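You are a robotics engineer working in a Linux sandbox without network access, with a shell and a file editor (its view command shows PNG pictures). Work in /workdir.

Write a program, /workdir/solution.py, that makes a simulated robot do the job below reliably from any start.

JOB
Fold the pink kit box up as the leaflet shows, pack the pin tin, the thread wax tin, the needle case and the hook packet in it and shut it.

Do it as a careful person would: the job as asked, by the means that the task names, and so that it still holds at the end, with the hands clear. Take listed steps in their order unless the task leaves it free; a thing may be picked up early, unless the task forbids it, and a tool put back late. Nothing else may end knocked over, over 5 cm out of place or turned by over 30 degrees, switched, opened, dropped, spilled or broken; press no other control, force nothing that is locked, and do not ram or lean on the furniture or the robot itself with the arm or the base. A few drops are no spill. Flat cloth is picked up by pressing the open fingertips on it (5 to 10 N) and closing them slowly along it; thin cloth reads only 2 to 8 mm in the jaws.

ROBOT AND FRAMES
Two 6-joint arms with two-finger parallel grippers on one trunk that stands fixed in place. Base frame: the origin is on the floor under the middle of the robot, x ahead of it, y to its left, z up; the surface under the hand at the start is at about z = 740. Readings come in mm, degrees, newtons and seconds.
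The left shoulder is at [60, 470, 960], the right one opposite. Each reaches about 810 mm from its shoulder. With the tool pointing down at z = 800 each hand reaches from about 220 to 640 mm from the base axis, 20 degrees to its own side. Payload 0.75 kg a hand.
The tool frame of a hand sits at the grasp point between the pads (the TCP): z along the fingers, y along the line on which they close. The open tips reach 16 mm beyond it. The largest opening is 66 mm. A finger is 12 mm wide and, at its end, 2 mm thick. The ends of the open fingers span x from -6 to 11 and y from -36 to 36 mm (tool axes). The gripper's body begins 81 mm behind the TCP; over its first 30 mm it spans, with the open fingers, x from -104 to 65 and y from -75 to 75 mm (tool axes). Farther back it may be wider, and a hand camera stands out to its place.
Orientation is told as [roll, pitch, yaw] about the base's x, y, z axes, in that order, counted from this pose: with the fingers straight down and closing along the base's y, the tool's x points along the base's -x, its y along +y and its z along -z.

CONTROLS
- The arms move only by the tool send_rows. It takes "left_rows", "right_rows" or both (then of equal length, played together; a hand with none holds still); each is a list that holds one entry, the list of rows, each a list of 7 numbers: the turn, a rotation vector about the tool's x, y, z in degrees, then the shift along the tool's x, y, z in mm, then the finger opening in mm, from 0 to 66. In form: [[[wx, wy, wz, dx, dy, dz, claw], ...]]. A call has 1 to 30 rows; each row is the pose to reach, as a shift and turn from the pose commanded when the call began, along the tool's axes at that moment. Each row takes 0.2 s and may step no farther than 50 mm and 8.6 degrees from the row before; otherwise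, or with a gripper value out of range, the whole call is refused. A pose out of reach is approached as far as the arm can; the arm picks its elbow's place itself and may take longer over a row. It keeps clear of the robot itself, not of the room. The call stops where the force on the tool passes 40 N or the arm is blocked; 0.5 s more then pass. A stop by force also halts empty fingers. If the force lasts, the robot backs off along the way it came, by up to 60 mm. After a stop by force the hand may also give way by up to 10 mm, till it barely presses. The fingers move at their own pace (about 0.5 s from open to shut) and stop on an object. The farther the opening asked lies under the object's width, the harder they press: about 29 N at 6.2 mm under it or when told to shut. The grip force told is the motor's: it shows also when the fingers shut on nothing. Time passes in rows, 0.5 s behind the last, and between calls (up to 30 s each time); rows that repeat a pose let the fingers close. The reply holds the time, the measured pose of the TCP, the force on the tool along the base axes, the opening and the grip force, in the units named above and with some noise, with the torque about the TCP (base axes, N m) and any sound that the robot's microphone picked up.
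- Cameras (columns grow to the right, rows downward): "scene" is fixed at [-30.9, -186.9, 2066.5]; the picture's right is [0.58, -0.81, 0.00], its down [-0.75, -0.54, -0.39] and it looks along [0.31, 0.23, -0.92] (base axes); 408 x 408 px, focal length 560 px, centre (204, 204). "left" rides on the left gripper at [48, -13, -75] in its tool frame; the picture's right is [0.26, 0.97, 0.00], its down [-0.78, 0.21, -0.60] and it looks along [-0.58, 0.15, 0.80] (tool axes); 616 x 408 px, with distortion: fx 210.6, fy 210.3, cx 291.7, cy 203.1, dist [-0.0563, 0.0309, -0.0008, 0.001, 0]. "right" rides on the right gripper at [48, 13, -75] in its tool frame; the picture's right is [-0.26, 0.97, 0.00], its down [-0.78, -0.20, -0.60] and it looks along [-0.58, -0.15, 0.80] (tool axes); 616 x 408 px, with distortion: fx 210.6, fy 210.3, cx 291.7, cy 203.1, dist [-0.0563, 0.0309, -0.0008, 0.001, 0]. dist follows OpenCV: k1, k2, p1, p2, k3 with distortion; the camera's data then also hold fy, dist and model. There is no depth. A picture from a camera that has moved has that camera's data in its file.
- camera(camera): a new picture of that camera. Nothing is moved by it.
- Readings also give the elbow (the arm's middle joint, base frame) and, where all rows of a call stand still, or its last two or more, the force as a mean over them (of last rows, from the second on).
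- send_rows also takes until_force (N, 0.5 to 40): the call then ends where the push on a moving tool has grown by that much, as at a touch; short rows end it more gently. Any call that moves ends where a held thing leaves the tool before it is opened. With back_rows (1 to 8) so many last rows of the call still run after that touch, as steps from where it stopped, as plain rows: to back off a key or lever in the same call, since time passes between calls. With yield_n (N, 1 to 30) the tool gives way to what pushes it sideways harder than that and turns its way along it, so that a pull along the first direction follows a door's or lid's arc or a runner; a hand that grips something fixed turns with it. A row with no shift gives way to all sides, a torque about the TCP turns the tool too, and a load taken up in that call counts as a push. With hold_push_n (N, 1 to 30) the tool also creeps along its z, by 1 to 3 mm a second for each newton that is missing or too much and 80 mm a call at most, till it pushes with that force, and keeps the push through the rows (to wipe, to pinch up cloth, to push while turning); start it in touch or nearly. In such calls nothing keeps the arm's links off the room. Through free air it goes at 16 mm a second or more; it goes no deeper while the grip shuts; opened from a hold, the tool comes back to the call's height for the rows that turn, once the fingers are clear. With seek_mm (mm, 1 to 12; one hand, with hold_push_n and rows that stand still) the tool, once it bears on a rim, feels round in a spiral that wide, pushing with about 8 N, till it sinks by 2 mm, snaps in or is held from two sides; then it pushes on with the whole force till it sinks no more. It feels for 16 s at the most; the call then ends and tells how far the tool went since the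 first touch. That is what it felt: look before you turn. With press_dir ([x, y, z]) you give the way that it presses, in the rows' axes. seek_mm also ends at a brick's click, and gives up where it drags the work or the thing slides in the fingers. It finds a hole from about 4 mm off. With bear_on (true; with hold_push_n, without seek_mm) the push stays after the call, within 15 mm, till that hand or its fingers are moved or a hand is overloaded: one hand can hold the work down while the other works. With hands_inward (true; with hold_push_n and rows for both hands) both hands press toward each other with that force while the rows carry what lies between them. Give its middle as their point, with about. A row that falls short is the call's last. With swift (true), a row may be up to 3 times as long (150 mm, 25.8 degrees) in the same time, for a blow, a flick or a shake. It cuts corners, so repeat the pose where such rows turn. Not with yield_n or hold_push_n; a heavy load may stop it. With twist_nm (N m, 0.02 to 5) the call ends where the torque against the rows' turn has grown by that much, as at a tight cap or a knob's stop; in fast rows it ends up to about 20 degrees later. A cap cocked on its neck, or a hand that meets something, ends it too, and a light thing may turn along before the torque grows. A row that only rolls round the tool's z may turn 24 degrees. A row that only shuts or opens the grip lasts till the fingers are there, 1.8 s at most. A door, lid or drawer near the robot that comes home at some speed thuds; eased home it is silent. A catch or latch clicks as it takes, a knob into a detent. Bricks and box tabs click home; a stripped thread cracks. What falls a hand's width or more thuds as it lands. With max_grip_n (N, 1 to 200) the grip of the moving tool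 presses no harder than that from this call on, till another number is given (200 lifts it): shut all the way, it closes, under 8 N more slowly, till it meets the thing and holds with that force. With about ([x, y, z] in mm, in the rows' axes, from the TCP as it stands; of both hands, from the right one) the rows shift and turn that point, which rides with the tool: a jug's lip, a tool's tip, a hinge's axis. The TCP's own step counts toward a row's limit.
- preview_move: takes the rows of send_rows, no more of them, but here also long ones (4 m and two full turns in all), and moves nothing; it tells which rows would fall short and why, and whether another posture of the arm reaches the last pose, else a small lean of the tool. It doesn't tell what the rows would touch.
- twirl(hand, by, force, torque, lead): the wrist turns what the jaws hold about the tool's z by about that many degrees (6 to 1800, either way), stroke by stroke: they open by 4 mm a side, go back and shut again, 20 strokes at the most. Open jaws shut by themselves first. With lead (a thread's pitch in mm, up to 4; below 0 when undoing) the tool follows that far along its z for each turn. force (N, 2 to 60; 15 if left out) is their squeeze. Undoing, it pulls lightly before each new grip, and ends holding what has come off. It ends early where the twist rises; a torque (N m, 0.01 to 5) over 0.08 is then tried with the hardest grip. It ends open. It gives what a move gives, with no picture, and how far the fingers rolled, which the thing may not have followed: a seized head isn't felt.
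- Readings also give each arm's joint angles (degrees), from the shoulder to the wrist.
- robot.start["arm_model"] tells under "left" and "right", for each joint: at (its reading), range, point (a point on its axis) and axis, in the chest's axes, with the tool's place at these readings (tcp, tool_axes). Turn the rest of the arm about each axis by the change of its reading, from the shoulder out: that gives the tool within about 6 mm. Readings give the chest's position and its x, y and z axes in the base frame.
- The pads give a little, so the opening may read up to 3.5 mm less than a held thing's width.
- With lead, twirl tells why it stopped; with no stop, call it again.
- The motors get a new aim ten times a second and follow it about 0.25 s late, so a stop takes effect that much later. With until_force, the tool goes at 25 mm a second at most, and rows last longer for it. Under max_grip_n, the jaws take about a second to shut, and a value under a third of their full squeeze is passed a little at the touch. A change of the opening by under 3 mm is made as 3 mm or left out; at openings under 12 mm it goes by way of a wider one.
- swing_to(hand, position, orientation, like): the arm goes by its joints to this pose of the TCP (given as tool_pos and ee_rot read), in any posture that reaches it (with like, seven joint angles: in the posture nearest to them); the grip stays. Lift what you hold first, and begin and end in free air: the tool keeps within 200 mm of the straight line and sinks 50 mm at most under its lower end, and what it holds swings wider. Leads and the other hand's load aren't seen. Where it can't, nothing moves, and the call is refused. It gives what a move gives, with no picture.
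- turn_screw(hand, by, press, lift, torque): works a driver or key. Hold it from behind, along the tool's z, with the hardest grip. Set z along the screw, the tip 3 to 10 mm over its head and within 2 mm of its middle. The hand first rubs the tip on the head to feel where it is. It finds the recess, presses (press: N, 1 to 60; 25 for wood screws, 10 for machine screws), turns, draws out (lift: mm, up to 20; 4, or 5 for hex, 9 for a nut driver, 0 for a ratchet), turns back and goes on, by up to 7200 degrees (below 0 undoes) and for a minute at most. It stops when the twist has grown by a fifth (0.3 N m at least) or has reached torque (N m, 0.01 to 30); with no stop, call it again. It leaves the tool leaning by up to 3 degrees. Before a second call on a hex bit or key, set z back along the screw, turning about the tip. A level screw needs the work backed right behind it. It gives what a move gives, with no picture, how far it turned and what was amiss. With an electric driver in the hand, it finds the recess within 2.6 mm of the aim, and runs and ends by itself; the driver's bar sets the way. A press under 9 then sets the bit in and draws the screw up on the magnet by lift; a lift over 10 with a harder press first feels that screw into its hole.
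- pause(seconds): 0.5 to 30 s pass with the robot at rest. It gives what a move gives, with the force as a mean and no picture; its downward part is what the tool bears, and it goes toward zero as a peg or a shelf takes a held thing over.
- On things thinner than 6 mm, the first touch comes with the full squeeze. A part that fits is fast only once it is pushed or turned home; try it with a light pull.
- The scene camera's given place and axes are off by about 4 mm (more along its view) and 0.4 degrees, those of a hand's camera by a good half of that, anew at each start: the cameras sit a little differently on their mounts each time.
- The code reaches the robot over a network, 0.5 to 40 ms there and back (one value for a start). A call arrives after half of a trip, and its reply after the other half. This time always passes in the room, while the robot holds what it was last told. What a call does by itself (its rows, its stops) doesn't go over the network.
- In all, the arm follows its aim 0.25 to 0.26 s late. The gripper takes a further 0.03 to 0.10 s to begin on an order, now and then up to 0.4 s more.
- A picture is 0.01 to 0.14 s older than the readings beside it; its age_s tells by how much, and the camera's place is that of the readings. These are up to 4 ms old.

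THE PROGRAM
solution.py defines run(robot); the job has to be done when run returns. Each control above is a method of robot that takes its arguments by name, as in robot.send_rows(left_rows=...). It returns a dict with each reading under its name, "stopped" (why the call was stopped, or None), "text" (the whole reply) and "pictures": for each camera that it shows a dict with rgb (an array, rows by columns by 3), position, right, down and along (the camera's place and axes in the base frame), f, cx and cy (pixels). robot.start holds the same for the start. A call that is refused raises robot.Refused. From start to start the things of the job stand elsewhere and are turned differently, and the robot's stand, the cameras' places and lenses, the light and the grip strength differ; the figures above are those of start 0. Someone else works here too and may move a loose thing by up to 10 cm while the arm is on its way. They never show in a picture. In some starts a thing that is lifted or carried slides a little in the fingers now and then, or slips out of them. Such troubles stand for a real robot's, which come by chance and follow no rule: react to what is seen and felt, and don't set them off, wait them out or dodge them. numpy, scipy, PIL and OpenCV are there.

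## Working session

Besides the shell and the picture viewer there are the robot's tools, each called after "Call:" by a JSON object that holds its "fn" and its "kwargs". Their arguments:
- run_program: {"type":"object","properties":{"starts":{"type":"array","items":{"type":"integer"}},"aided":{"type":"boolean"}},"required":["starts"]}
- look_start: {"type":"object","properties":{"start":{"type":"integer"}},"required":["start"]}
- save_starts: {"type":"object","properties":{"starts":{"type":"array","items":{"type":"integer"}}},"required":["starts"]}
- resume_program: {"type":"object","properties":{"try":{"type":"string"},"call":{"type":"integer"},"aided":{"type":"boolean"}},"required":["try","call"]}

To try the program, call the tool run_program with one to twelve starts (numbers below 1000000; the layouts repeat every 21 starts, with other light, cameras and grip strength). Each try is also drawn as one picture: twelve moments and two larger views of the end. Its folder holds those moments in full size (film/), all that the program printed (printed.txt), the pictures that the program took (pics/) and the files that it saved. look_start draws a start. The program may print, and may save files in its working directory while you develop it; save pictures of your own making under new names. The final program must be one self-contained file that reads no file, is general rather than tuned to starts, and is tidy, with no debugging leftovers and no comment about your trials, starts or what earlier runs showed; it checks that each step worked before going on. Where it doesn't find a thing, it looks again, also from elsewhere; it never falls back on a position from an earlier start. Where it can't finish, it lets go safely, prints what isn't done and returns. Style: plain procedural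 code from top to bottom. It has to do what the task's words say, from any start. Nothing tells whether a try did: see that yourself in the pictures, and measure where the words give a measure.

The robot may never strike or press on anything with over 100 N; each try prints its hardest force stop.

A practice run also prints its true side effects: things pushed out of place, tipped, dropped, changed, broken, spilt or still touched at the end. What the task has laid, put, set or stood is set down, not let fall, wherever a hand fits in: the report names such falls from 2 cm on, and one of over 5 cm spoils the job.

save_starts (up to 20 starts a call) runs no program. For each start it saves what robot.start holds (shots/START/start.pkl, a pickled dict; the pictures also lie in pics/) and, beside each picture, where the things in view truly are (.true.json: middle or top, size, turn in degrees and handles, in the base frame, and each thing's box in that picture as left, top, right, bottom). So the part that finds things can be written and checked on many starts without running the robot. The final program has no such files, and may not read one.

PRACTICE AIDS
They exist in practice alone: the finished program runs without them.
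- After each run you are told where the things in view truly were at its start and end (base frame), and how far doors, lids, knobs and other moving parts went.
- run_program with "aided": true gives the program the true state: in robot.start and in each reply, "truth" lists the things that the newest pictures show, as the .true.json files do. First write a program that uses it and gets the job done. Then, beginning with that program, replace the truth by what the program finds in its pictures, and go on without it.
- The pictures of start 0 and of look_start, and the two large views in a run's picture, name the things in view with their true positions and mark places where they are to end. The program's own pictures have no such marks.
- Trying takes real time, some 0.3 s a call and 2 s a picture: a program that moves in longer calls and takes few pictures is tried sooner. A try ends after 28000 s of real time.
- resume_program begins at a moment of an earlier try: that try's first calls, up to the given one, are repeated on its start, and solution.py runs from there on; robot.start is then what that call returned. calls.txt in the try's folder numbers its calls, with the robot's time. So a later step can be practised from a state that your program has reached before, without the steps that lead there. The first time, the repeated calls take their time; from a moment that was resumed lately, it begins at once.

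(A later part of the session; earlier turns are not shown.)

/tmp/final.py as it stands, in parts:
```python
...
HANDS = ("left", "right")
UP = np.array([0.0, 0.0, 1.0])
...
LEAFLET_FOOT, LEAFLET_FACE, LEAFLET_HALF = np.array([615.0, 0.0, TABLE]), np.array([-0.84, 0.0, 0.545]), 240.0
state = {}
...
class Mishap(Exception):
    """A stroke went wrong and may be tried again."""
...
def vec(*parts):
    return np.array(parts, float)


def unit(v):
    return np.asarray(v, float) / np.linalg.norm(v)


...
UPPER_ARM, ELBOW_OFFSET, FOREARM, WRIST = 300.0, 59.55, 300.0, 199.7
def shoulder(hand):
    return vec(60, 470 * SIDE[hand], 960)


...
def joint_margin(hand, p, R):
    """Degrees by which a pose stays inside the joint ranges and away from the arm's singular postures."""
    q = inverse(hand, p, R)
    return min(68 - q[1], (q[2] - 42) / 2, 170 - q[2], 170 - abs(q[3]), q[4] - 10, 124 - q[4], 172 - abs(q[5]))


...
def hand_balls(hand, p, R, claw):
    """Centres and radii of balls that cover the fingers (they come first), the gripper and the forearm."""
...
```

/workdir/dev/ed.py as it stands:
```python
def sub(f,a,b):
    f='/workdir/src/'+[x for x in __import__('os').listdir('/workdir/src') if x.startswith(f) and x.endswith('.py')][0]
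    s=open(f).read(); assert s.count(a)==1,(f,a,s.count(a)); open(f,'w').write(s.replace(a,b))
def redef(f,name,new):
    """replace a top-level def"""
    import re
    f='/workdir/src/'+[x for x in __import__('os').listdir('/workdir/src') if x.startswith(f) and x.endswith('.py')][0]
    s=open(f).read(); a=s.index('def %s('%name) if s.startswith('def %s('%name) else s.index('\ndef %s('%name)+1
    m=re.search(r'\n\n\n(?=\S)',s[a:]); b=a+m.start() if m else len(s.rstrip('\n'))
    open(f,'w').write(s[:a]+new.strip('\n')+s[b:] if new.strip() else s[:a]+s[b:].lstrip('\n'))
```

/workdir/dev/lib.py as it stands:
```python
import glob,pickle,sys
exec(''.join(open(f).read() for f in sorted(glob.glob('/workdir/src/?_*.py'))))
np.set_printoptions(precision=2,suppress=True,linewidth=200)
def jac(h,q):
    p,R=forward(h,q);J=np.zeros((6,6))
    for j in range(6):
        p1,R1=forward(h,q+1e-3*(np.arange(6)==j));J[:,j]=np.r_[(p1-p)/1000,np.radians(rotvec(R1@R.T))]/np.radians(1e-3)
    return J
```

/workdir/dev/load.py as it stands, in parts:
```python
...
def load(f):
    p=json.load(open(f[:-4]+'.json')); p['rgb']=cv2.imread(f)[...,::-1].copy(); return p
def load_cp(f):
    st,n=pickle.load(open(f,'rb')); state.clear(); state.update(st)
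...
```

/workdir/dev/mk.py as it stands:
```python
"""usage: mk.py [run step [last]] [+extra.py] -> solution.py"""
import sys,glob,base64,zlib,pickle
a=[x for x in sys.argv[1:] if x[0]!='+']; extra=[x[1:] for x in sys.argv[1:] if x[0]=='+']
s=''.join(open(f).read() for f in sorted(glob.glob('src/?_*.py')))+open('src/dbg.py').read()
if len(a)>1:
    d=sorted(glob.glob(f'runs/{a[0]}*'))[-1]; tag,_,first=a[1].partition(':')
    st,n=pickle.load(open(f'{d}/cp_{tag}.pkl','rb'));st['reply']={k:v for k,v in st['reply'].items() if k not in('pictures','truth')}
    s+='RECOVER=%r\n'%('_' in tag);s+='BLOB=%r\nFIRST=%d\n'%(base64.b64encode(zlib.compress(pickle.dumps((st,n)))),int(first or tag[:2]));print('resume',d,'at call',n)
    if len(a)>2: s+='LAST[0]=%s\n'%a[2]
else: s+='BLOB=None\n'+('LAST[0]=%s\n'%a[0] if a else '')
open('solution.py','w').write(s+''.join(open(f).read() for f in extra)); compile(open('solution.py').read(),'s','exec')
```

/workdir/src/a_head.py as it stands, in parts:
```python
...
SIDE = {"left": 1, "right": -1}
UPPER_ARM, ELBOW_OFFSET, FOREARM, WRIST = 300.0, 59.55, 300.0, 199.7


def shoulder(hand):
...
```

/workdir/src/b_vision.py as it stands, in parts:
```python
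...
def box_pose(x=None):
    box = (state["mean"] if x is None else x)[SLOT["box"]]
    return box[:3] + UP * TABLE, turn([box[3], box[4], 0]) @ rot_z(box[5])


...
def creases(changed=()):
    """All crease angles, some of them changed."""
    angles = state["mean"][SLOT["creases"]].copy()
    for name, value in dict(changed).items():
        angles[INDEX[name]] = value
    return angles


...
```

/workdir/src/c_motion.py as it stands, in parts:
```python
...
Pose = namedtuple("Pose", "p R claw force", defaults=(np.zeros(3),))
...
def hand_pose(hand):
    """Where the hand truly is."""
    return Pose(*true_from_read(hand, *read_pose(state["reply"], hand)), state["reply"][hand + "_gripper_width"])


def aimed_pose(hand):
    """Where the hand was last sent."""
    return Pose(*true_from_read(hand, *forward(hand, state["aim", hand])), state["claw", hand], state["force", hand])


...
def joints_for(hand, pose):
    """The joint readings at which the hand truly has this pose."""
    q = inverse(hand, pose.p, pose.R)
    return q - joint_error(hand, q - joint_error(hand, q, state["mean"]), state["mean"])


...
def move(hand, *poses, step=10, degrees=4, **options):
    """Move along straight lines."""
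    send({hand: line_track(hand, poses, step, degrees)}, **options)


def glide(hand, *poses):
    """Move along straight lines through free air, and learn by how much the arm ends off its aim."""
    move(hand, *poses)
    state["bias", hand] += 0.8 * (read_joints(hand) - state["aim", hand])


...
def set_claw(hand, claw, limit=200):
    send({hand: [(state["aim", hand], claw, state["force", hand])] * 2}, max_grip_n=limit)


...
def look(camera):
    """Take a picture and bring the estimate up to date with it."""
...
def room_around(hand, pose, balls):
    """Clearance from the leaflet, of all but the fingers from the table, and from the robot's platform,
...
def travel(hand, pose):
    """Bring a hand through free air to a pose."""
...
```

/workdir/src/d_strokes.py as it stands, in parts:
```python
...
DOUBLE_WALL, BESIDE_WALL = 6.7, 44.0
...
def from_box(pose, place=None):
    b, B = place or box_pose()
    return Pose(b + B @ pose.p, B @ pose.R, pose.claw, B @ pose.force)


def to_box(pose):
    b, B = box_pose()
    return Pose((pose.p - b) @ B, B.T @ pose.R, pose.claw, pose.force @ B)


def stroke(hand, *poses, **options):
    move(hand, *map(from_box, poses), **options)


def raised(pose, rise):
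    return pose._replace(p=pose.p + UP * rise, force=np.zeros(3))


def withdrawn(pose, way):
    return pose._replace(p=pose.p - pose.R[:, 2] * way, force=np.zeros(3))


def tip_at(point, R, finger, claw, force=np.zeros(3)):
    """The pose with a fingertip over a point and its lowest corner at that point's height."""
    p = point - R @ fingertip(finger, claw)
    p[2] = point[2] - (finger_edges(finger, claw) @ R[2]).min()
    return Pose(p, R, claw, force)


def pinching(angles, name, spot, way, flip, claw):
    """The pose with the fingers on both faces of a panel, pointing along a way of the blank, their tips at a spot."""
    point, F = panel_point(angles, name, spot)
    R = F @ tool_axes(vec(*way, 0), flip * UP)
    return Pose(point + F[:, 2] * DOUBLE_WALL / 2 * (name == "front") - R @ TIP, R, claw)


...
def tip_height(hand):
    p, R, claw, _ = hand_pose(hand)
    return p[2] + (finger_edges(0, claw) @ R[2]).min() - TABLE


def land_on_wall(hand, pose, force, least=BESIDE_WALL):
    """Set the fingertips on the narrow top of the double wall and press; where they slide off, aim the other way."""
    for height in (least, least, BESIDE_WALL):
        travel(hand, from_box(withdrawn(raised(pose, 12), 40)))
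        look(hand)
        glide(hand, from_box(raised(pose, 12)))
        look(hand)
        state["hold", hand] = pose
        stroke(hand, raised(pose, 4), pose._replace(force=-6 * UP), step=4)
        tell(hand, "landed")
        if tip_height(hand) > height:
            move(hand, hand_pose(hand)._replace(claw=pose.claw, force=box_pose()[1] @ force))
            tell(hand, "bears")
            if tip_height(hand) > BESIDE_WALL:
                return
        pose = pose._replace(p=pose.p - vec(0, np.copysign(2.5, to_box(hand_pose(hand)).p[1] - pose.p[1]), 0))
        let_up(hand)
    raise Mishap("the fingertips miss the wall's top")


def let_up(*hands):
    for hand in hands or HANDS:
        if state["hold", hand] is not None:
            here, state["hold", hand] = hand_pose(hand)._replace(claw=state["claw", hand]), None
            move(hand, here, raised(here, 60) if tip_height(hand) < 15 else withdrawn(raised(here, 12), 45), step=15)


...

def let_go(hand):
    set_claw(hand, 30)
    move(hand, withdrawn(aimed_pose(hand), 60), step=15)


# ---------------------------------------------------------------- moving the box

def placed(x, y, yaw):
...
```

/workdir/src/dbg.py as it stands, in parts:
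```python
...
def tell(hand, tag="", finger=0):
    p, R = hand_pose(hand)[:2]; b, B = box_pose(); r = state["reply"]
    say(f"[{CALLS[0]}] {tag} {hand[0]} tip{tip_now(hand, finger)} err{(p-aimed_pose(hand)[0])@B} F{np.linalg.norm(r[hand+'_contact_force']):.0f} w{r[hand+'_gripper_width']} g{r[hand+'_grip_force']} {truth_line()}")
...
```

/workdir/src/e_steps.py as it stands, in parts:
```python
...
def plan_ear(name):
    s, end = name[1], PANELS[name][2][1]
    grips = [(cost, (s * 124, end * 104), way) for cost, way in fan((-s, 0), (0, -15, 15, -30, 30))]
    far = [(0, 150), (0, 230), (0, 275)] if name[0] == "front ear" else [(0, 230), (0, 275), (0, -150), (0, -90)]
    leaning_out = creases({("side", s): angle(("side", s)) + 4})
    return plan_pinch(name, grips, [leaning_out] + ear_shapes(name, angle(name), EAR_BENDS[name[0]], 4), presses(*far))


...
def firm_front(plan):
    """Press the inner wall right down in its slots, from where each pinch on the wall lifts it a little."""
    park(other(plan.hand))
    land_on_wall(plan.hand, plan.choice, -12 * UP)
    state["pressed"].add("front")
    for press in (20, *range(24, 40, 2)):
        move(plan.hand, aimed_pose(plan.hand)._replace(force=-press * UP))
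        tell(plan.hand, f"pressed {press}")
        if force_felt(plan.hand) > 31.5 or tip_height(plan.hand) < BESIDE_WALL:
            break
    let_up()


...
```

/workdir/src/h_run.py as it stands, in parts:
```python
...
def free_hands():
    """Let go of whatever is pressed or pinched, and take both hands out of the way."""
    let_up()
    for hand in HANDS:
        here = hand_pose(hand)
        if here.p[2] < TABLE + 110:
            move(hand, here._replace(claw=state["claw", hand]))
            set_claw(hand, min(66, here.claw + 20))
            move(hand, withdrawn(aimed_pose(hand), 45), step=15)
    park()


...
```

```bash
cd /workdir && awk '/===== press the inner/{on=1} on{print} /DONE press the inner/{on=0}' runs/105_start2125/dbg.txt | cut -c1-190; echo; awk '/===== pack the thread/{on=1} on{print} /DONE pack the needle/{on=0}' runs/105_start2127/dbg.txt | cut -c1-170
```

```text
===== press the inner wall home 0
CP 09 call 319 t=611
PLAN 25/25 l [0 -68] l0
[322] look left 0.96/397 EST [398.3 46.3 203.9] front=90 rim=85 inner=95 TRUE
[324] look left 0.95/501 EST [398.2 45.7 203.9] front=89 rim=85 inner=95 TRUE
[325] landed l tip[2.1 -70.7 50.7] err[1.4 -2.7 -2.1] F18 w0.0 g16.2
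[326] bears l tip[2.1 -71.2 50.7] err[0. -0.4 0.] F19 w0.0 g15.4
[327] pressed 20 l tip[2.2 -71.6 50.5] err[0.1 -0.8 -0.2] F27 w0.0 g15.6
[328] pressed 24 l tip[2.2 -71.6 50.4] err[0.1 -0.8 -0.3] F31 w0.0 g15.5
[329] pressed 26 l tip[2.2 -71.3 50.3] err[0.1 -0.6 -0.4] F33 w0.0 g15.9
DONE press the inner wall home EST [398.2 45.7 203.9] front=89 rim=85 inner=95 ssi-=92 fea-=90 bea-=88 ssi+=94 fea+=90 bea+=89 TRUE
===== press the inner wall home 0
CP 15 call 471 t=918
PLAN 25/25 l (('side', -1), ((-112, -25), array([1., 0.]), -1))
[473] look left 0.95/189 EST [304.5 -20.3 270.5] front=89 rim=87 inner=93 TRUE
[479] look left 0.95/258 EST [368.4 35.2 239.7] front=89 rim=87 inner=93 TRUE
PLAN 25/25 l [0 -68] l0
[481] look left 0.98/412 EST [367.8 34.9 239.6] front=88 rim=87 inner=93 TRUE
[483] look left 0.96/465 EST [367.5 34.7 239.6] front=88 rim=88 inner=92 TRUE
[484] landed l tip[0.2 -72.4 51.3] err[-0.4 -3.9 -1.9] F13 w0.0 g16.0
[485] bears l tip[0.2 -72.9 51.3] err[0. -0.4 -0.1] F18 w0.0 g16.0
[486] pressed 20 l tip[0.2 -72.9 51.2] err[0. -0.4 -0.2] F27 w0.0 g16.0
[487] pressed 24 l tip[0.2 -72.9 51.2] err[0. -0.4 -0.2] F31 w0.0 g16.0
[488] pressed 26 l tip[0.3 -73. 51.1] err[0.1 -0.5 -0.3] F32 w0.0 g16.0
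DONE press the inner wall home EST [367.5 34.7 239.6] front=88 rim=88 inner=92 back=39 lid=-1 flap=72 ssi-=93 fea-=90 bea-=88 wwi-=95 ssi+=94 fea+=90 bea+=89 wwi+=96 TRUE

===== pack the thread wax tin 0
CP 17 call 513 t=996
packed? thread wax tin [-268.3 18.6] [-224.3 62.6]
PLAN 25/25 l (0, 0, 0)
PLAN 25/25 l (0, 0, 0)
[516] look left 1.00/0 EST [367. 35.6 239.8] TRUE
thing thread wax tin 1.89 [524. 237. 748.] 0 TRUE None None
[517] above l tip[-254. 34.5 37.9] err[-0.9 0.2 1.] F4 w63.9 g0.1
[518] down l tip[-253.8 33.2 12.4] err[-0.8 -1. -0.5] F4 w63.9 g0.0
[520] shut l tip[-253.7 32.5 9.4] err[-0.7 -1.7 -3.6] F6 w42.9 g9.6
[521] stopped in row 6 (left hand): the held thing left the tool; the commanded pose is now the measured one
MISHAP stopped in row 6 (left hand): the held thing left the tool; the commanded pose is now the measured one
===== pack the thread wax tin 1
CP 17_1 call 522 t=1011
find_box scene True floor [(403, 1.0), (236, 0.7)] 268 [368.7 36. 239.4] TRUE
thing notions board 1.39 [458. 276. 740.] -1.5 TRUE None None
thing thread wax tin 1.7 [523. 232. 748.] 0 TRUE None None
thing needle case 1.76 [451. 272. 748.] 94.5 TRUE None None
thing hook packet 1.88 [381. 280. 748.] 84.0 TRUE None None
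PLAN 25/25 l (0, 0, 0)
PLAN 25/25 l (0, 0, 0)
[531] look left 1.00/0 EST [368.7 36. 239.4] TRUE
thing thread wax tin 1.89 [524. 239. 748.] 0 TRUE None None
[532] above l tip[-252.7 27.6 32.8] err[1.1 -2.5 -4.] F6 w64.2 g0.2
[533] down l tip[-253.4 27.5 10.] err[0.4 -2.5 -2.8] F10 w64.2 g0.0
[535] shut l tip[-253.6 27.7 9.2] err[0.2 -2.3 -3.6] F11 w42.9 g9.9
[538] look left 1.00/377 EST [367.8 35.6 239.7] TRUE
in hand 1.6789578 [3.1 0.6 0.]
[540] down l tip[30.3 -31.1 4.6] err[-2.6 -0.9 -3.1] F6 w42.9 g9.7
[544] look left 0.98/439 EST [367.7 35.6 239.8] TRUE
thing thread wax tin 1.82 [331. 20. 742.8] 0 TRUE None None
packed? thread wax tin [10. -45.9] [54. -1.9]
DONE pack the thread wax tin EST [367.7 35.6 239.8] front=88 rim=91 inner=89 back=40 flap=71 ssi-=93 fea-=90 bea-=89 wwi-=94 ssi+=92 fea+=90 bea+=89 wwi+=95 TRUE
===== pack the needle case 0
CP 18 call 544 t=1048
packed? needle case [-289.1 -82.7] [-203.3 -11.3]
PLAN 25/25 l (0, 180, 0)
PLAN 25/25 l (0, 180, 0)
[547] look left 1.00/0 EST [367.7 35.6 239.8] TRUE
thing needle case 1.74 [451. 277. 748.] 94.5 TRUE None None
[548] above l tip[-251.2 -47.8 40.1] err[-0.6 1.5 3.4] F4 w51.9 g0.1
[549] down l tip[-251.2 -48.6 13.] err[-0.6 0.8 0.2] F5 w51.9 g0.0
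[551] shut l tip[-251.1 -49.9 10.9] err[-0.5 -0.3 -2.1] F7 w0.0 g19.2
MISHAP the needle case is not in the fingers
===== pack the needle case 1
CP 18_1 call 552 t=1061
find_box scene True floor [(404, 1.0), (248, 0.69)] 269 [368.5 36.1 239.5] TRUE
thing notions board 1.48 [458. 276. 740.] -1.5 TRUE None None
thing needle case 1.77 [502. 271. 748.] 94.5 TRUE None None
thing hook packet 1.89 [381. 280. 748.] 84.0 TRUE None None
packed? needle case [-313. -40.2] [-227.3 31.5]
PLAN 25/25 l (0, 180, 0)
PLAN 25/25 l (0, 180, 0)
[560] look left 1.00/0 EST [368.5 36.1 239.5] TRUE
thing needle case 1.72 [503. 276. 748.] 94.5 TRUE None None
[561] above l tip[-275.1 -6.3 35.5] err[-0.1 -0.1 -1.4] F4 w50.7 g0.0
[562] down l tip[-275.1 -5.5 12.9] err[-0.1 0.5 -0.] F4 w50.7 g0.1
[564] shut l tip[-275.5 -6.3 11.9] err[-0.5 -0.2 -1.1] F7 w27.3 g9.5
[567] look left 1.00/340 EST [367.5 37. 240.1] TRUE
in hand 0.9117389 [3.1 0.7 0.]
[569] down l tip[-36.4 25.4 6.8] err[0.6 -1.5 -1.] F12 w27.3 g10.3
[573] look left 1.00/330 EST [367.1 37.2 240.1] TRUE
thing needle case 1.63 [411. 59. 742.8] 60.0 TRUE None None
packed? needle case [-83.3 13.1] [1.7 41.2]
DONE pack the needle case EST [367.1 37.2 240.1] front=88 rim=91 inner=90 back=40 flap=70 ssi-=93 fea-=90 bea-=89 wwi-=94 ssi+=92 fea+=90 bea+=89 wwi+=95 TRUE
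```

```bash
cd /workdir && for d in runs/09[0-9]_* runs/105_*; do awk -v d=$(basename $d) '/===== press the inner/{on=1; l=""} on&&/landed/{match($0,/tip\[[^]]*\] err\[[^]]*\]/); l=l " " substr($0,RSTART,RLENGTH); r0=""; if(match($0,/rim=[0-9]+/)) r0=substr($0,RSTART,RLENGTH)} on&&/pressed/{r1=""; if(match($0,/rim=[0-9]+/)) r1=substr($0,RSTART,RLENGTH)} /DONE press the inner/{on=0; print d, l, r0, r1}' $d/dbg.txt 2>/dev/null; done | sed 's/_start/ /' > /tmp/firm.txt; wc -l /tmp/firm.txt; grep rim= /tmp/firm.txt | cut -c1-130; grep -v rim= /tmp/firm.txt | sed -E 's/.*err\[([^ ]+) ([^ ]+) .*/\2/' | sort -n | tr '\n' ' '
```

```text
56 /tmp/firm.txt
093 42  tip[-1. -68.6 51.6] err[-0.5 -0.7 -0.6] rim=80 rim=88
093 42  tip[-2.4 -67.1 52.1] err[-1.9 0.6 -1.] rim=82 rim=88
093 46  tip[2.3 -70.1 50.2] err[2.1 -2.2 -2.7] rim=89 rim=89
093 46  tip[0.4 -70.3 51.1] err[0. -1.8 -1.6] rim=84 rim=90
093 77  tip[-0.3 -67.8 51.1] err[-0.8 -0.1 -2.1] rim=79 rim=89
093 77  tip[0.4 -68.2 51.3] err[0.1 -0.2 -1.9] rim=82 rim=89
093 85  tip[-2.2 -68.7 51.6] err[-1.8 -0.8 -1.1] rim=80 rim=88
093 85  tip[0.3 -69.4 52.] err[-0.2 -1.3 -0.6] rim=82 rim=89
093 89  tip[-0.8 -68.1 51.2] err[0.5 0.3 -0.8] rim=78 rim=91
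093 89  tip[-3.1 -67.8 51.9] err[-3.3 -0.2 -0.6] rim=81 rim=89
093 94  tip[-0.9 -68.5 51.3] err[-0.9 -0.6 -1.] rim=80 rim=89
093 94  tip[0.4 -69. 51.9] err[0.3 -0.8 -1.] rim=82 rim=90
096 46  tip[0.4 -68.1 51.3] err[-0. -0.7 -2.] rim=79 rim=90
096 46  tip[-0.1 -70.8 51.1] err[-0.8 -2.1 -1.6] rim=83 rim=92
-3.9 -2.7 -2.3 -2. -1.9 -1.9 -1.7 -1.6 -1.5 -1.5 -1.4 -1.4 -1.4 -1.3 -1.2 -1. -1. -1. -0.9 -0.9 -0.9 -0.8 -0.8 -0.8 -0.7 -0.6 -0.6 -0.5 -0.4 -0.4 -0.3 -0.2 -0.2 -0.2 -0.1 -0.1 -0. 0.1 0.2 0.3 0.3 099 2114    
```

```bash
cd /workdir && cat > /tmp/t2.py <<'EOF'
exec(open('/workdir/dev/load.py').read())
import glob,time
for d in ['105_start2130','099_start2111','099_start2120','105_start2122','105_start2128']:
    load_cp('runs/'+d+'/cp_05.pkl')
    for h in HANDS: state["hold", h] = Pose(*state["hold", h]) if state.get(("hold", h)) else None
    name=("back ear",1)
    p=plan_ear(name)
    print(d,p.hand,p.choice,round(p.room,1))
    for bend in (0,89):
        sh=creases({("side",1):81,name:bend})
        for w in (0,20,30,45,60):
            pose=from_box(withdrawn(pinching(sh,name,*p.choice,30),w))
            balls=hand_balls(p.hand,*pose[:3]); c,r=balls
            leaf=(np.maximum((c - LEAFLET_FOOT) @ LEAFLET_FACE, abs(c[:, 1]) - LEAFLET_HALF) - r).min()
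            print('  ',bend,w,pose.p.round(),'q',joints_for(p.hand,pose).round(),'margin',round(joint_margin(p.hand,pose.p,pose.R),1),'leaf',round(leaf),'around',round(room_around(p.hand,pose,balls)))
    if d=='099_start2111': break
import pickle
print(pickle.load(open(sorted(glob.glob('shots/*/start.pkl'))[0],'rb'))['arm_model']['right'])
EOF
OMP_NUM_THREADS=1 timeout 500 python3 /tmp/t2.py | cut -c1-900
```

```text
105_start2130 right ((124, 104), array([-0.97,  0.26]), -1) 17.2
   0 0 [ 478. -102.  783.] q [ 36.  53.  60.  19.  63. 117.] margin 9.4 leaf 93 around 89
   0 20 [ 481. -107.  802.] q [ 35.  51.  60.  18.  65. 118.] margin 9.3 leaf 101 around 101
   0 30 [ 482. -109.  812.] q [ 35.  50.  60.  18.  66. 118.] margin 9.2 leaf 105 around 105
   0 45 [ 485. -113.  826.] q [ 35.  49.  59.  18.  68. 118.] margin 9.0 leaf 110 around 110
   0 60 [ 487. -117.  840.] q [ 34.  48.  59.  18.  70. 118.] margin 8.6 leaf 116 around 116
   89 0 [ 450. -131.  788.] q [37. 62. 44. 13. 91. 34.] margin 1.1 leaf 52 around 52
   89 20 [ 458. -131.  806.] q [36. 63. 38. 13. 95. 35.] margin -1.6 leaf 56 around 56
   89 30 [ 462. -130.  815.] q [36. 63. 35. 13. 98. 35.] margin -3.2 leaf 57 around 57
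   89 45 [ 468. -130.  829.] q [ 36.  65.  29.  13. 102.  36.] margin -6.3 leaf 59 around 59
   89 60 [ 474. -130.  843.] q [ 35.  69.  18.  14. 109.  37.] margin -11.7 leaf 62 around 62
099_start2111 right ((124, 104), array([-0.97,  0.26]), -1) 17.2
   0 0 [ 478. -102.  783.] q [ 36.  53.  60.  19.  64. 119.] margin 9.2 leaf 92 around 89
   0 20 [ 481. -107.  802.] q [ 35.  51.  60.  19.  66. 120.] margin 9.1 leaf 100 around 100
   0 30 [ 483. -109.  812.] q [ 35.  50.  60.  19.  67. 120.] margin 9.0 leaf 104 around 104
   0 45 [ 485. -113.  826.] q [ 34.  49.  59.  18.  69. 120.] margin 8.7 leaf 109 around 109
   0 60 [ 488. -117.  840.] q [ 34.  48.  58.  18.  71. 120.] margin 8.3 leaf 115 around 115
   89 0 [ 451. -131.  788.] q [36. 62. 43. 13. 92. 36.] margin 0.7 leaf 52 around 52
   89 20 [ 459. -131.  806.] q [36. 62. 38. 13. 96. 37.] margin -2.0 leaf 55 around 55
   89 30 [ 463. -131.  815.] q [36. 63. 34. 13. 99. 37.] margin -3.7 leaf 56 around 56
   89 45 [ 469. -131.  829.] q [ 35.  65.  28.  14. 103.  38.] margin -7.0 leaf 59 around 59
   89 60 [ 475. -131.  843.] q [ 35.  71.  14.  14. 112.  40.] margin -14.2 leaf 61 around 61
{'at': [62.04, 28.67, 0.0, 47.08, -0.12, 105.11, 61.92], 'range': [[-175.0, 175.0], [-104.0, 70.0], [0.0, 0.0], [2.0, 178.0], [-175.0, 175.0], [-105.0, 126.0], [-175.0, 175.0]], 'point': [[60.0, -470.0, -48.1], [60.0, -470.0, 0.0], [60.0, -470.0, 0.0], [152.0, -296.7, 234.7], [242.8, -125.5, 283.9], [288.3, -39.9, 308.5], [287.7, -41.4, 203.8]], 'axis': [[0.0, 0.0, 1.0], [-0.8833, 0.4688, 0.0], [0.0, 0.0, 0.0], [-0.8833, 0.4688, 0.0], [0.4544, 0.8561, 0.2462], [-0.883, 0.4693, -0.0021], [-0.0052, -0.0142, -0.9999]], 'slides': [False, False, False, False, False, False, False], 'tcp': [287.3, -42.7, 108.8], 'tool_axes': [[-1.0, -0.0009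, 0.0044], [-0.0009, 0.9999, -0.0141], [-0.0044, -0.0142, -0.9999]]}
```

```bash
cd /workdir && cat > /tmp/p4.py <<'EOF'
exec(open('/workdir/dev/ed.py').read())
redef('d_','let_go','''
def let_go(hand):
    """Open a pinch and draw the fingers off the card, less far where that would stretch the arm."""
    set_claw(hand, 30)
    ends = [withdrawn(aimed_pose(hand), way) for way in (60, 50, 40)]
    move(hand, next((end for end in ends if joint_margin(hand, end.p, end.R) > -5), ends[-1]), step=15)
''')
redef('d_','land_on_wall','''
def land_on_wall(hand, pose, force, least=BESIDE_WALL, slip=np.inf):
    """Set the fingertips on the narrow top of the double wall and press; where they slide off, aim the other way."""
    middle = pose.p[1]
    for height, allowed in ((least, slip), (least, slip), (BESIDE_WALL, np.inf)):
        travel(hand, from_box(withdrawn(raised(pose, 12), 40)))
        look(hand)
        glide(hand, from_box(raised(pose, 12)))
        look(hand)
        state["hold", hand] = pose
        stroke(hand, raised(pose, 4), pose._replace(force=-6 * UP), step=4)
        tell(hand, "landed")
        if tip_height(hand) > height and abs(to_box(hand_pose(hand)).p[1] - middle) < allowed:
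            move(hand, hand_pose(hand)._replace(claw=pose.claw, force=box_pose()[1] @ force))
            tell(hand, "bears")
            if tip_height(hand) > BESIDE_WALL:
                return
        pose = pose._replace(p=pose.p - vec(0, np.copysign(2.5, to_box(hand_pose(hand)).p[1] - middle), 0))
        let_up(hand)
    raise Mishap("the fingertips miss the wall's top")
''')
sub('e_','land_on_wall(plan.hand, plan.choice, -12 * UP)','land_on_wall(plan.hand, plan.choice, -12 * UP, slip=2.2)')
EOF
python3 /tmp/p4.py && python3 dev/mk.py 105_start2125 15 16
```

```text
resume runs/105_start2125 at call 471
```

Call:
{"fn": "resume_program", "kwargs": {"try": "105_start2125", "call": 471, "aided": true}}

```text
start 2125: the program ran to its end; ended at 951 s after 22 calls; force stops 0; side effects: none; picture: runs/106_start2125/film.png
truly, at the start (base frame, mm): pink kit box middle [392.0, -108.0, 741.0], turned -177.0 degrees; pin tin middle [544.0, 319.0, 757.0], turned -87.0 degrees; pink kit box inside top [392.0, -109.0, 743.0], turned -177.0 degrees; thread wax tin middle [548.0, 239.0, 757.0], turned -87.0 degrees; needle case middle [471.0, 275.0, 757.0], turned -83.0 degrees; hook packet middle [398.0, 271.0, 757.0], turned -92.0 degrees; pink kit box right front ear middle [266.0, -17.0, 741.0], turned to -0.0 degrees (shut 90.0, open 0.0); pink kit box right side middle [271.0, -115.0, 741.0], turned to 0.0 degrees (shut 90.0, open 0.0); pink kit box front wall middle [386.0, -12.0, 741.0], turned to -0.0 degrees (shut 90.0, open 0.0); notions board middle [476.0, 275.0, 744.0], turned -87.0 degrees; pink kit box wall top middle [385.0, 15.0, 741.0], turned to -0.0 degrees (shut 90.0, open 0.0); pink kit box inner wall middle [383.0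, 42.0, 741.0], turned to -0.0 degrees (shut 90.0, open 0.0); pink kit box right back ear middle [277.0, -210.0, 741.0], turned to 0.0 degrees (shut 90.0, open 0.0); pink kit box back wall middle [397.0, -203.0, 741.0], turned to -0.0 degrees (shut 90.0, open 0.0); pink kit box left front ear middle [507.0, -4.0, 741.0], turned to -0.0 degrees (shut 90.0, open 0.0); pink kit box left side middle [512.0, -101.0, 741.0], turned to 0.0 degrees (shut 90.0, open 0.0)
truly, at the end (base frame, mm): pink kit box middle [369.0, 36.0, 741.0], turned -121.0 degrees; pin tin middle [544.0, 319.0, 757.0], turned -87.0 degrees; pink kit box inside top [371.0, 35.0, 743.0], turned -121.0 degrees; thread wax tin middle [548.0, 239.0, 757.0], turned -87.0 degrees; needle case middle [471.0, 275.0, 757.0], turned -83.0 degrees; hook packet middle [398.0, 271.0, 757.0], turned -92.0 degrees; notions board middle [476.0, 275.0, 744.0], turned -87.0 degrees; pink kit box right lid wing middle [454.0, -120.0, 829.0], turned to 95.1 degrees (shut 90.0, open 0.0); pink kit box wall top middle [310.0, 71.0, 790.0], turned to 88.7 degrees (shut 90.0, open 0.0); pink kit box left side middle [418.0, 118.0, 766.0], turned to 91.6 degrees (shut 90.0, open 0.0); pink kit box front wall middle [307.0, 73.0, 766.0], turned to 89.4 degrees (shut 90.0, open 0.0); pink kit box inner wall middle [314.0, 69.0, 766.0], turned to 90.4 degrees (shut 90.0, open 0.0); pink kit box right side middle [320.0, -47.0, 766.0], turned to 91.4 degrees (shut 90.0, open 0.0); pink kit box right back ear middle [393.0, -59.0, 765.0], turned to 87.8 degrees (shut 90.0, open 0.0); pink kit box lid flap middle [546.0, -70.0, 873.0], turned to 71.3 degrees (shut 90.0, open 0.0); pink kit box left back ear middle [464.0,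 60.0, 765.0], turned to 87.9 degrees (shut 90.0, open 0.0)
truly, parts that move: pink kit box right front ear turns from 90 (shut) to 0 (open) degrees: -0 at the start, -11.5 to 142.7 on the way, 89.6 at the end; pink kit box right side turns from 90 (shut) to 0 (open) degrees: 0 at the start, 0 to 140 on the way, 91.4 at the end; pink kit box front wall turns from 90 (shut) to 0 (open) degrees: -0 at the start, -1.2 to 90.9 on the way, 89.4 at the end; pink kit box wall top turns from 90 (shut) to 0 (open) degrees: -0 at the start, -0 to 90.1 on the way, 88.7 at the end; pink kit box inner wall turns from 90 (shut) to 0 (open) degrees: -0 at the start, -0 to 137.1 on the way, 90.4 at the end; pink kit box right back ear turns from 90 (shut) to 0 (open) degrees: 0 at the start, -11.4 to 152.2 on the way, 87.8 at the end; pink kit box back wall turns from 90 (shut) to 0 (open) degrees: -0 at the start, -0.5 to 90.6 on the way, 39 at the end; pink kit box left front ear turns from 90 (shut) to 0 (open) degrees: -0 at the start, -4.3 to 140.3 on the way, 89.6 at the end
STOP dev stop
```

```bash
cd /workdir && grep -E "landed|bears|pressed" runs/106_start2125/dbg.txt | cut -c1-150; python3 dev/mk.py 105_start2130 05 7
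```

```text
[484] landed l tip[0.4 -69.1 51.6] err[-0.1 -0.9 -1.3] F18 w0.0 g15.5 (369,36,1,-121) front=91 rim=78 inner=101
[485] bears l tip[0.4 -69.1 51.5] err[-0. 0. -0.1] F22 w0.0 g15.7 (369,36,1,-121) front=90 rim=78 inner=101
[486] pressed 20 l tip[0.4 -69.1 51.3] err[0. 0. -0.3] F26 w0.0 g16.0 (369,36,2,-121) front=90 rim=80 inner=101
[487] pressed 24 l tip[0.6 -69.5 50.9] err[0.2 -0.3 -0.7] F29 w0.0 g15.9 (369,36,2,-121) front=90 rim=82 inner=98
[488] pressed 26 l tip[0.6 -69.5 50.4] err[0.2 -0.3 -1.2] F30 w0.0 g15.6 (369,36,2,-121) front=90 rim=87 inner=93
[489] pressed 28 l tip[0.5 -69.4 50.4] err[0.2 -0.3 -1.2] F36 w0.0 g15.7 (369,36,2,-121) front=90 rim=90 inner=90
resume runs/105_start2130 at call 174
```

Call:
{"fn": "resume_program", "kwargs": {"try": "105_start2130", "call": 174, "aided": true}}

```text
start 2130: the program ran to its end; ended at 460 s after 74 calls; force stops 3, the hardest at 46 N; side effects: none; picture: runs/107_start2130/film.png
truly, at the start (base frame, mm): pink kit box middle [448.0, -71.0, 741.0], turned 0.0 degrees; pin tin middle [528.0, 374.0, 757.0], turned -88.0 degrees; pink kit box inside top [448.0, -69.0, 743.0], turned 0.0 degrees; thread wax tin middle [532.0, 294.0, 757.0], turned -88.0 degrees; needle case middle [455.0, 331.0, 757.0], turned -84.0 degrees; hook packet middle [382.0, 328.0, 757.0], turned -93.0 degrees; pink kit box left side middle [328.0, -71.0, 741.0], turned to 0.0 degrees (shut 90.0, open 0.0); notions board middle [460.0, 331.0, 744.0], turned -88.0 degrees; pink kit box left back ear middle [328.0, 25.0, 741.0], turned to 0.0 degrees (shut 90.0, open 0.0); pink kit box left front ear middle [328.0, -168.0, 741.0], turned to -0.0 degrees (shut 90.0, open 0.0); pink kit box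 lid flap middle [449.0, 201.0, 741.0], turned to 0.0 degrees (shut 90.0, open 0.0); pink kit box left lid wing middle [339.0, 119.0, 741.0], turned to 0.0 degrees (shut 90.0, open 0.0); pink kit box back wall middle [449.0, 25.0, 741.0], turned to -0.0 degrees (shut 90.0, open 0.0); pink kit box front wall middle [448.0, -167.0, 741.0], turned to -0.0 degrees (shut 90.0, open 0.0); pink kit box lid middle [449.0, 115.0, 741.0], turned to 0.0 degrees (shut 90.0, open 0.0); pink kit box wall top middle [448.0, -194.0, 741.0], turned to -0.0 degrees (shut 90.0, open 0.0)
truly, at the end (base frame, mm): pink kit box middle [399.0, -120.0, 742.0], turned -24.0 degrees; pin tin middle [528.0, 374.0, 757.0], turned -88.0 degrees; pink kit box inside top [400.0, -118.0, 743.0], turned -24.0 degrees; thread wax tin middle [532.0, 294.0, 757.0], turned -88.0 degrees; needle case middle [455.0, 331.0, 757.0], turned -84.0 degrees; hook packet middle [382.0, 328.0, 757.0], turned -93.0 degrees; pink kit box inner wall middle [349.0, -230.0, 800.0], turned to 25.1 degrees (shut 90.0, open 0.0); pink kit box wall top middle [354.0, -220.0, 776.0], turned to 1.4 degrees (shut 90.0, open 0.0); pink kit box front wall middle [362.0, -202.0, 758.0], turned to 42.0 degrees (shut 90.0, open 0.0); pink kit box left front ear middle [303.0, -156.0, 770.0], turned to 81.8 degrees (shut 90.0, open 0.0); pink kit box right front ear middle [437.0, -217.0, 772.0], turned to 81.5 degrees (shut 90.0, open 0.0); notions board middle [460.0, 331.0, 744.0], turned -88.0 degrees; pink kit box left side middle [307.0, -79.0, 765.0], turned to 79.8 degrees (shut 90.0, open 0.0); pink kit box right side middle [492.0, -162.0, 765.0], turned to 75.9 degrees (shut 90.0, open 0.0); pink kit box left lid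 wing middle [376.0, 98.0, 742.0], turned to 0.1 degrees (shut 90.0, open 0.0); pink kit box left back ear middle [360.0, -26.0, 770.0], turned to 86.1 degrees (shut 90.0, open 0.0)
truly, parts that move: pink kit box left side turns from 90 (shut) to 0 (open) degrees: 0 at the start, 0 to 142.1 on the way, 79.8 at the end; pink kit box left back ear turns from 90 (shut) to 0 (open) degrees: 0 at the start, -16.4 to 149 on the way, 86.1 at the end; pink kit box left front ear turns from 90 (shut) to 0 (open) degrees: -0 at the start, -16.4 to 141.8 on the way, 81.8 at the end; pink kit box lid flap turns from 90 (shut) to 0 (open) degrees: 0 at the start, 0 to 0.2 on the way, 0.2 at the end; pink kit box left lid wing turns from 90 (shut) to 0 (open) degrees: 0 at the start, 0 to 0.1 on the way, 0.1 at the end; pink kit box back wall turns from 90 (shut) to 0 (open) degrees: -0 at the start, -1.1 to 1.9 on the way, -0 at the end; pink kit box front wall turns from 90 (shut) to 0 (open) degrees: -0 at the start, -0 to 79.4 on the way, 42 at the end; pink kit box lid turns from 90 (shut) to 0 (open) degrees: 0 at the start, -0.1 to 0.8 on the way, -0 at the end
STOP dev stop
```

```bash
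cd /workdir && cut -c1-270 runs/107_start2130/dbg.txt | grep -vE "push [0-9]|step [0-9]|^thing" | head -60
```

```text
===== fold the right back ear in 0
CP 05 call 174 t=336
PLAN 22/17 r ((124, 104), array([-1. , 0.3]), -1) hold [0 230] l0
[176] look right 0.97/457 EST [377. -200.3 1.4] ssi+=79 TRUE (388,-201,2,2) ssi+=78 bea+=-1
[179] twisted r tip[79.3 39.5 27.5] err[-1.4 2.8 -0.7] F19 w3.9 g32.3 (390,-201,4,3,t2) ssi+=82 bea+=140
[183] stopped in row 3 (right hand): the force on the tool passed its limit at 40 N (the readings are from after the stop); the commanded pose is now the measured one
MISHAP stopped in row 3 (right hand): the force on the tool passed its limit at 40 N (the readings are from after the stop); the commanded pose is now the measured one
===== fold the right back ear in 1
CP 05_1 call 184 t=360
[191] stopped in row 3 (right hand): the force on the tool passed its limit at 46 N (the readings are from after the stop); the commanded pose is now the measured one
MISHAP stopped in row 3 (right hand): the force on the tool passed its limit at 46 N (the readings are from after the stop); the commanded pose is now the measured one
===== fold the right back ear in 2
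CP 05_2 call 192 t=368
[193] stopped (right hand): the force on the tool passed its limit at 40 N (the readings are from after the stop); the commanded pose is now the measured one
find_box scene True floor [(547, 0.99)] 472 [381.5 -202.8 1.9] ssi+=77 bea+=84 TRUE (386,-201,2,2) ssi+=75 bea+=81
DONE fold the right back ear in EST [381.5 -202.8 1.9] ssi-=81 fea-=82 bea-=88 ssi+=77 fea+=81 bea+=84 TRUE (386,-201,2,2) ssi-=81 fea-=82 bea-=86 ssi+=75 fea+=81 bea+=81
===== raise the front wall 0
CP 06 call 198 t=378
PLAN 25/25 r (('side', 1), ((124, 0), array([-1., 0.]), -1))
[200] look right 0.99/192 EST [377.5 -202.1 0.3] ssi-=81 fea-=82 ssi+=77 fea+=81 TRUE (386,-201,2,2) fea-=82 ssi+=75 fea+=81
[206] look right 0.90/230 EST [387.3 -121.8 -25.1] ssi-=81 fea-=82 ssi+=77 fea+=81 TRUE (398,-119,2,-24) fea-=82 ssi+=77 fea+=81
PLAN 15/18 r ((0, -170.9), 25, -1) hold [0 20] l35
[209] look left 1.00/243 EST [388.2 -123.5 -25.] ssi-=82 fea-=83 ssi+=77 fea+=81 TRUE (398,-119,2,-24) ssi-=81 fea-=82 ssi+=77 fea+=81
[213] look right 0.96/412 EST [389.3 -124.8 -25.2] ssi-=82 fea-=83 ssi+=77 fea+=82 TRUE (399,-121,1,-24) ssi-=81 fea-=82 ssi+=77 fea+=81
[232] prised r tip[-0.8 -148.1 40.4] err[-0.7 2.4 1.7] F11 w56.6 g2.8 (399,-119,1,-24) rim=14 inner=45 ssi-=81 fea-=82 ssi+=77 fea+=81
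[234] look right 0.88/213 EST [390.8 -123.7 -25.1] rim=12 ssi-=82 fea-=83 ssi+=77 fea+=81 TRUE (399,-119,1,-24) rim=-1 inner=18 ssi-=81 fea-=82 ssi+=77 fea+=81
[236] up r tip[-2.4 -37.3 71.] err[-2.4 -0.8 -0.5] F13 w55.8 g0.1 (399,-119,1,-24) front=77 rim=13 inner=49 ssi-=80 fea-=87 ssi+=76 fea+=86
[237] held r tip[-2.3 -35.5 71.2] err[-2.4 1. -0.3] F10 w55.8 g0.0 (399,-119,1,-24) front=79 rim=12 inner=48 ssi-=80 fea-=87 ssi+=76 fea+=86
[238] free r tip[-2. -119.2 93.1] err[-2.1 -0.5 -2.4] F11 w56.2 g0.1 (399,-119,1,-24) front=42 rim=1 inner=25 ssi-=80 fea-=82 ssi+=76 fea+=82
[239] look right 0.98/156 EST [390.1 -124.8 -24.9] front=42 rim=3 inner=22 ssi-=82 fea-=82 ssi+=78 fea+=81 TRUE (399,-119,1,-24) front=42 rim=1 inner=25 ssi-=80 fea-=82 ssi+=76 fea+=82
DONE raise the front wall EST [390.1 -124.8 -24.9] front=42 rim=3 inner=22 ssi-=82 fea-=82 bea-=87 ssi+=78 fea+=81 bea+=80 TRUE (399,-119,1,-24) front=42 rim=1 inner=25 ssi-=80 fea-=82 bea-=86 ssi+=76 fea+=82 bea+=81
CP 07 call 239 t=444
STOP dev stop
```

```bash
cd /workdir && cat > /tmp/p5.py <<'EOF'
exec(open('/workdir/dev/ed.py').read())
redef('d_','let_go','''
def let_go(hand):
    set_claw(hand, 30)
    move(hand, within_reach(hand, withdrawn(aimed_pose(hand), 60)), step=15)
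''')
sub('d_','''def tip_at(point''','''def within_reach(hand, pose):
    """A pose brought in from where the arm is so stretched that its friction reads as a great force."""
    wrist = pose.p - WRIST * pose.R[:, 2] - shoulder(hand)
    return pose._replace(p=pose.p - unit(wrist) * max(0, np.linalg.norm(wrist) - EASY_REACH))


def tip_at(point''')
sub('a_','''UPPER_ARM, ELBOW_OFFSET, FOREARM, WRIST = 300.0, 59.55, 300.0, 199.7
''','''UPPER_ARM, ELBOW_OFFSET, FOREARM, WRIST = 300.0, 59.55, 300.0, 199.7
EASY_REACH = 580.0
''')
sub('h_','move(hand, withdrawn(aimed_pose(hand), 45), step=15)','move(hand, within_reach(hand, withdrawn(aimed_pose(hand), 45)), step=15)')
EOF
python3 /tmp/p5.py && python3 dev/mk.py 105_start2130 05 7
```

```text
resume runs/105_start2130 at call 174
```

Call:
{"fn": "resume_program", "kwargs": {"try": "105_start2130", "call": 174, "aided": true}}

```text
start 2130: the program ran to its end; ended at 452 s after 63 calls; force stops 0; side effects: none; picture: runs/108_start2130/film.png
truly, at the start (base frame, mm): pink kit box middle [448.0, -71.0, 741.0], turned 0.0 degrees; pin tin middle [528.0, 374.0, 757.0], turned -88.0 degrees; pink kit box inside top [448.0, -69.0, 743.0], turned 0.0 degrees; thread wax tin middle [532.0, 294.0, 757.0], turned -88.0 degrees; needle case middle [455.0, 331.0, 757.0], turned -84.0 degrees; hook packet middle [382.0, 328.0, 757.0], turned -93.0 degrees; pink kit box left side middle [328.0, -71.0, 741.0], turned to 0.0 degrees (shut 90.0, open 0.0); notions board middle [460.0, 331.0, 744.0], turned -88.0 degrees; pink kit box left back ear middle [328.0, 25.0, 741.0], turned to 0.0 degrees (shut 90.0, open 0.0); pink kit box left front ear middle [328.0, -168.0, 741.0], turned to -0.0 degrees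 (shut 90.0, open 0.0); pink kit box lid flap middle [449.0, 201.0, 741.0], turned to 0.0 degrees (shut 90.0, open 0.0); pink kit box left lid wing middle [339.0, 119.0, 741.0], turned to 0.0 degrees (shut 90.0, open 0.0); pink kit box back wall middle [449.0, 25.0, 741.0], turned to -0.0 degrees (shut 90.0, open 0.0); pink kit box front wall middle [448.0, -167.0, 741.0], turned to -0.0 degrees (shut 90.0, open 0.0); pink kit box lid middle [449.0, 115.0, 741.0], turned to 0.0 degrees (shut 90.0, open 0.0); pink kit box wall top middle [448.0, -194.0, 741.0], turned to -0.0 degrees (shut 90.0, open 0.0)
truly, at the end (base frame, mm): pink kit box middle [401.0, -118.0, 742.0], turned -22.0 degrees; pin tin middle [528.0, 374.0, 757.0], turned -88.0 degrees; pink kit box inside top [402.0, -117.0, 743.0], turned -22.0 degrees; thread wax tin middle [532.0, 294.0, 757.0], turned -88.0 degrees; needle case middle [455.0, 331.0, 757.0], turned -84.0 degrees; hook packet middle [382.0, 328.0, 757.0], turned -93.0 degrees; pink kit box inner wall middle [357.0, -231.0, 799.0], turned to 32.0 degrees (shut 90.0, open 0.0); pink kit box wall top middle [360.0, -222.0, 774.0], turned to 1.4 degrees (shut 90.0, open 0.0); pink kit box front wall middle [368.0, -202.0, 757.0], turned to 39.1 degrees (shut 90.0, open 0.0); pink kit box left front ear middle [308.0, -159.0, 770.0], turned to 81.8 degrees (shut 90.0, open 0.0); notions board middle [460.0, 331.0, 744.0], turned -88.0 degrees; pink kit box right front ear middle [443.0, -213.0, 771.0], turned to 81.4 degrees (shut 90.0, open 0.0); pink kit box left side middle [308.0, -81.0, 765.0], turned to 79.9 degrees (shut 90.0, open 0.0); pink kit box right side middle [496.0, -156.0, 765.0], turned to 77.1 degrees (shut 90.0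, open 0.0); pink kit box left lid wing middle [368.0, 98.0, 742.0], turned to 0.1 degrees (shut 90.0, open 0.0); pink kit box lid flap middle [501.0, 135.0, 742.0], turned to 0.1 degrees (shut 90.0, open 0.0)
truly, parts that move: pink kit box left side turns from 90 (shut) to 0 (open) degrees: 0 at the start, 0 to 81.4 on the way, 79.9 at the end; pink kit box left back ear turns from 90 (shut) to 0 (open) degrees: 0 at the start, 0 to 86.4 on the way, 86.1 at the end; pink kit box left front ear turns from 90 (shut) to 0 (open) degrees: -0 at the start, -0 to 86 on the way, 81.8 at the end; pink kit box lid flap turns from 90 (shut) to 0 (open) degrees: 0 at the start, 0 to 0.1 on the way, 0.1 at the end; pink kit box left lid wing turns from 90 (shut) to 0 (open) degrees: 0 at the start, 0 to 0.1 on the way, 0.1 at the end; pink kit box back wall turns from 90 (shut) to 0 (open) degrees: -0 at the start, -0.4 to 1.1 on the way, -0 at the end; pink kit box front wall turns from 90 (shut) to 0 (open) degrees: -0 at the start, -0.1 to 74.5 on the way, 39.1 at the end; pink kit box lid turns from 90 (shut) to 0 (open) degrees: 0 at the start, 0 to 0.4 on the way, -0 at the end
STOP dev stop
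```

```bash
cd /workdir && grep -E "twisted|look|MISHAP" runs/108_start2130/dbg.txt | head -3 | cut -c1-170; cat > dev/x_slip.py <<'EOF'
_land = land_on_wall
def land_on_wall(hand, pose, force, least=BESIDE_WALL, slip=np.inf): return _land(hand, pose, force, least, 0.15)
EOF
python3 dev/mk.py 105_start2125 15 16 +dev/x_slip.py
```

```text
[176] look right 0.97/456 EST [377. -200.6 1.4] ssi+=79 TRUE (388,-201,2,2) ssi+=78 bea+=-1
[179] twisted r tip[80.2 39.6 27.2] err[-0.7 2.8 -0.9] F20 w3.5 g32.0 (390,-201,2,3,t1) ssi+=82 bea+=141
[184] look right 0.98/422 EST [376.7 -202. 1.2] ssi+=79 bea+=87 TRUE (386,-201,2,2) ssi+=75 bea+=82
resume runs/105_start2125 at call 471
```

Call:
{"fn": "resume_program", "kwargs": {"try": "105_start2125", "call": 471, "aided": true}}

```text
start 2125: the program ran to its end; ended at 965 s after 36 calls; force stops 0; side effects: none; picture: runs/109_start2125/film.png
truly, at the start (base frame, mm): pink kit box middle [392.0, -108.0, 741.0], turned -177.0 degrees; pin tin middle [544.0, 319.0, 757.0], turned -87.0 degrees; pink kit box inside top [392.0, -109.0, 743.0], turned -177.0 degrees; thread wax tin middle [548.0, 239.0, 757.0], turned -87.0 degrees; needle case middle [471.0, 275.0, 757.0], turned -83.0 degrees; hook packet middle [398.0, 271.0, 757.0], turned -92.0 degrees; pink kit box right front ear middle [266.0, -17.0, 741.0], turned to -0.0 degrees (shut 90.0, open 0.0); pink kit box right side middle [271.0, -115.0, 741.0], turned to 0.0 degrees (shut 90.0, open 0.0); pink kit box front wall middle [386.0, -12.0, 741.0], turned to -0.0 degrees (shut 90.0, open 0.0); notions board middle [476.0, 275.0, 744.0], turned -87.0 degrees; pink kit box wall top middle [385.0, 15.0, 741.0], turned to -0.0 degrees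 (shut 90.0, open 0.0); pink kit box inner wall middle [383.0, 42.0, 741.0], turned to -0.0 degrees (shut 90.0, open 0.0); pink kit box right back ear middle [277.0, -210.0, 741.0], turned to 0.0 degrees (shut 90.0, open 0.0); pink kit box back wall middle [397.0, -203.0, 741.0], turned to -0.0 degrees (shut 90.0, open 0.0); pink kit box left front ear middle [507.0, -4.0, 741.0], turned to -0.0 degrees (shut 90.0, open 0.0); pink kit box left side middle [512.0, -101.0, 741.0], turned to 0.0 degrees (shut 90.0, open 0.0)
truly, at the end (base frame, mm): pink kit box middle [368.0, 35.0, 741.0], turned -121.0 degrees; pin tin middle [544.0, 319.0, 757.0], turned -87.0 degrees; pink kit box inside top [370.0, 34.0, 743.0], turned -121.0 degrees; thread wax tin middle [548.0, 239.0, 757.0], turned -87.0 degrees; needle case middle [471.0, 275.0, 757.0], turned -83.0 degrees; hook packet middle [398.0, 271.0, 757.0], turned -92.0 degrees; notions board middle [476.0, 275.0, 744.0], turned -87.0 degrees; pink kit box right lid wing middle [453.0, -120.0, 829.0], turned to 95.1 degrees (shut 90.0, open 0.0); pink kit box wall top middle [309.0, 70.0, 790.0], turned to 89.1 degrees (shut 90.0, open 0.0); pink kit box left side middle [417.0, 118.0, 766.0], turned to 91.6 degrees (shut 90.0, open 0.0); pink kit box front wall middle [306.0, 72.0, 766.0], turned to 89.4 degrees (shut 90.0, open 0.0); pink kit box inner wall middle [313.0, 68.0, 766.0], turned to 90.0 degrees (shut 90.0, open 0.0); pink kit box right side middle [319.0, -47.0, 766.0], turned to 91.4 degrees (shut 90.0, open 0.0); pink kit box right back ear middle [393.0, -59.0, 765.0], turned to 87.8 degrees (shut 90.0, open 0.0); pink kit box lid flap middle [546.0, -70.0, 873.0], turned to 71.3 degrees (shut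 90.0, open 0.0); pink kit box left back ear middle [463.0, 59.0, 765.0], turned to 87.9 degrees (shut 90.0, open 0.0)
truly, parts that move: pink kit box right front ear turns from 90 (shut) to 0 (open) degrees: -0 at the start, -0 to 90 on the way, 89.6 at the end; pink kit box right side turns from 90 (shut) to 0 (open) degrees: 0 at the start, 0 to 91.4 on the way, 91.4 at the end; pink kit box front wall turns from 90 (shut) to 0 (open) degrees: -0 at the start, -0 to 90.5 on the way, 89.4 at the end; pink kit box wall top turns from 90 (shut) to 0 (open) degrees: -0 at the start, -0 to 90 on the way, 89.1 at the end; pink kit box inner wall turns from 90 (shut) to 0 (open) degrees: -0 at the start, -0 to 101 on the way, 90 at the end; pink kit box right back ear turns from 90 (shut) to 0 (open) degrees: 0 at the start, 0 to 87.8 on the way, 87.8 at the end; pink kit box back wall turns from 90 (shut) to 0 (open) degrees: -0 at the start, -0 to 39.2 on the way, 39 at the end; pink kit box left front ear turns from 90 (shut) to 0 (open) degrees: -0 at the start, -0 to 89.6 on the way, 89.6 at the end
STOP dev stop
```

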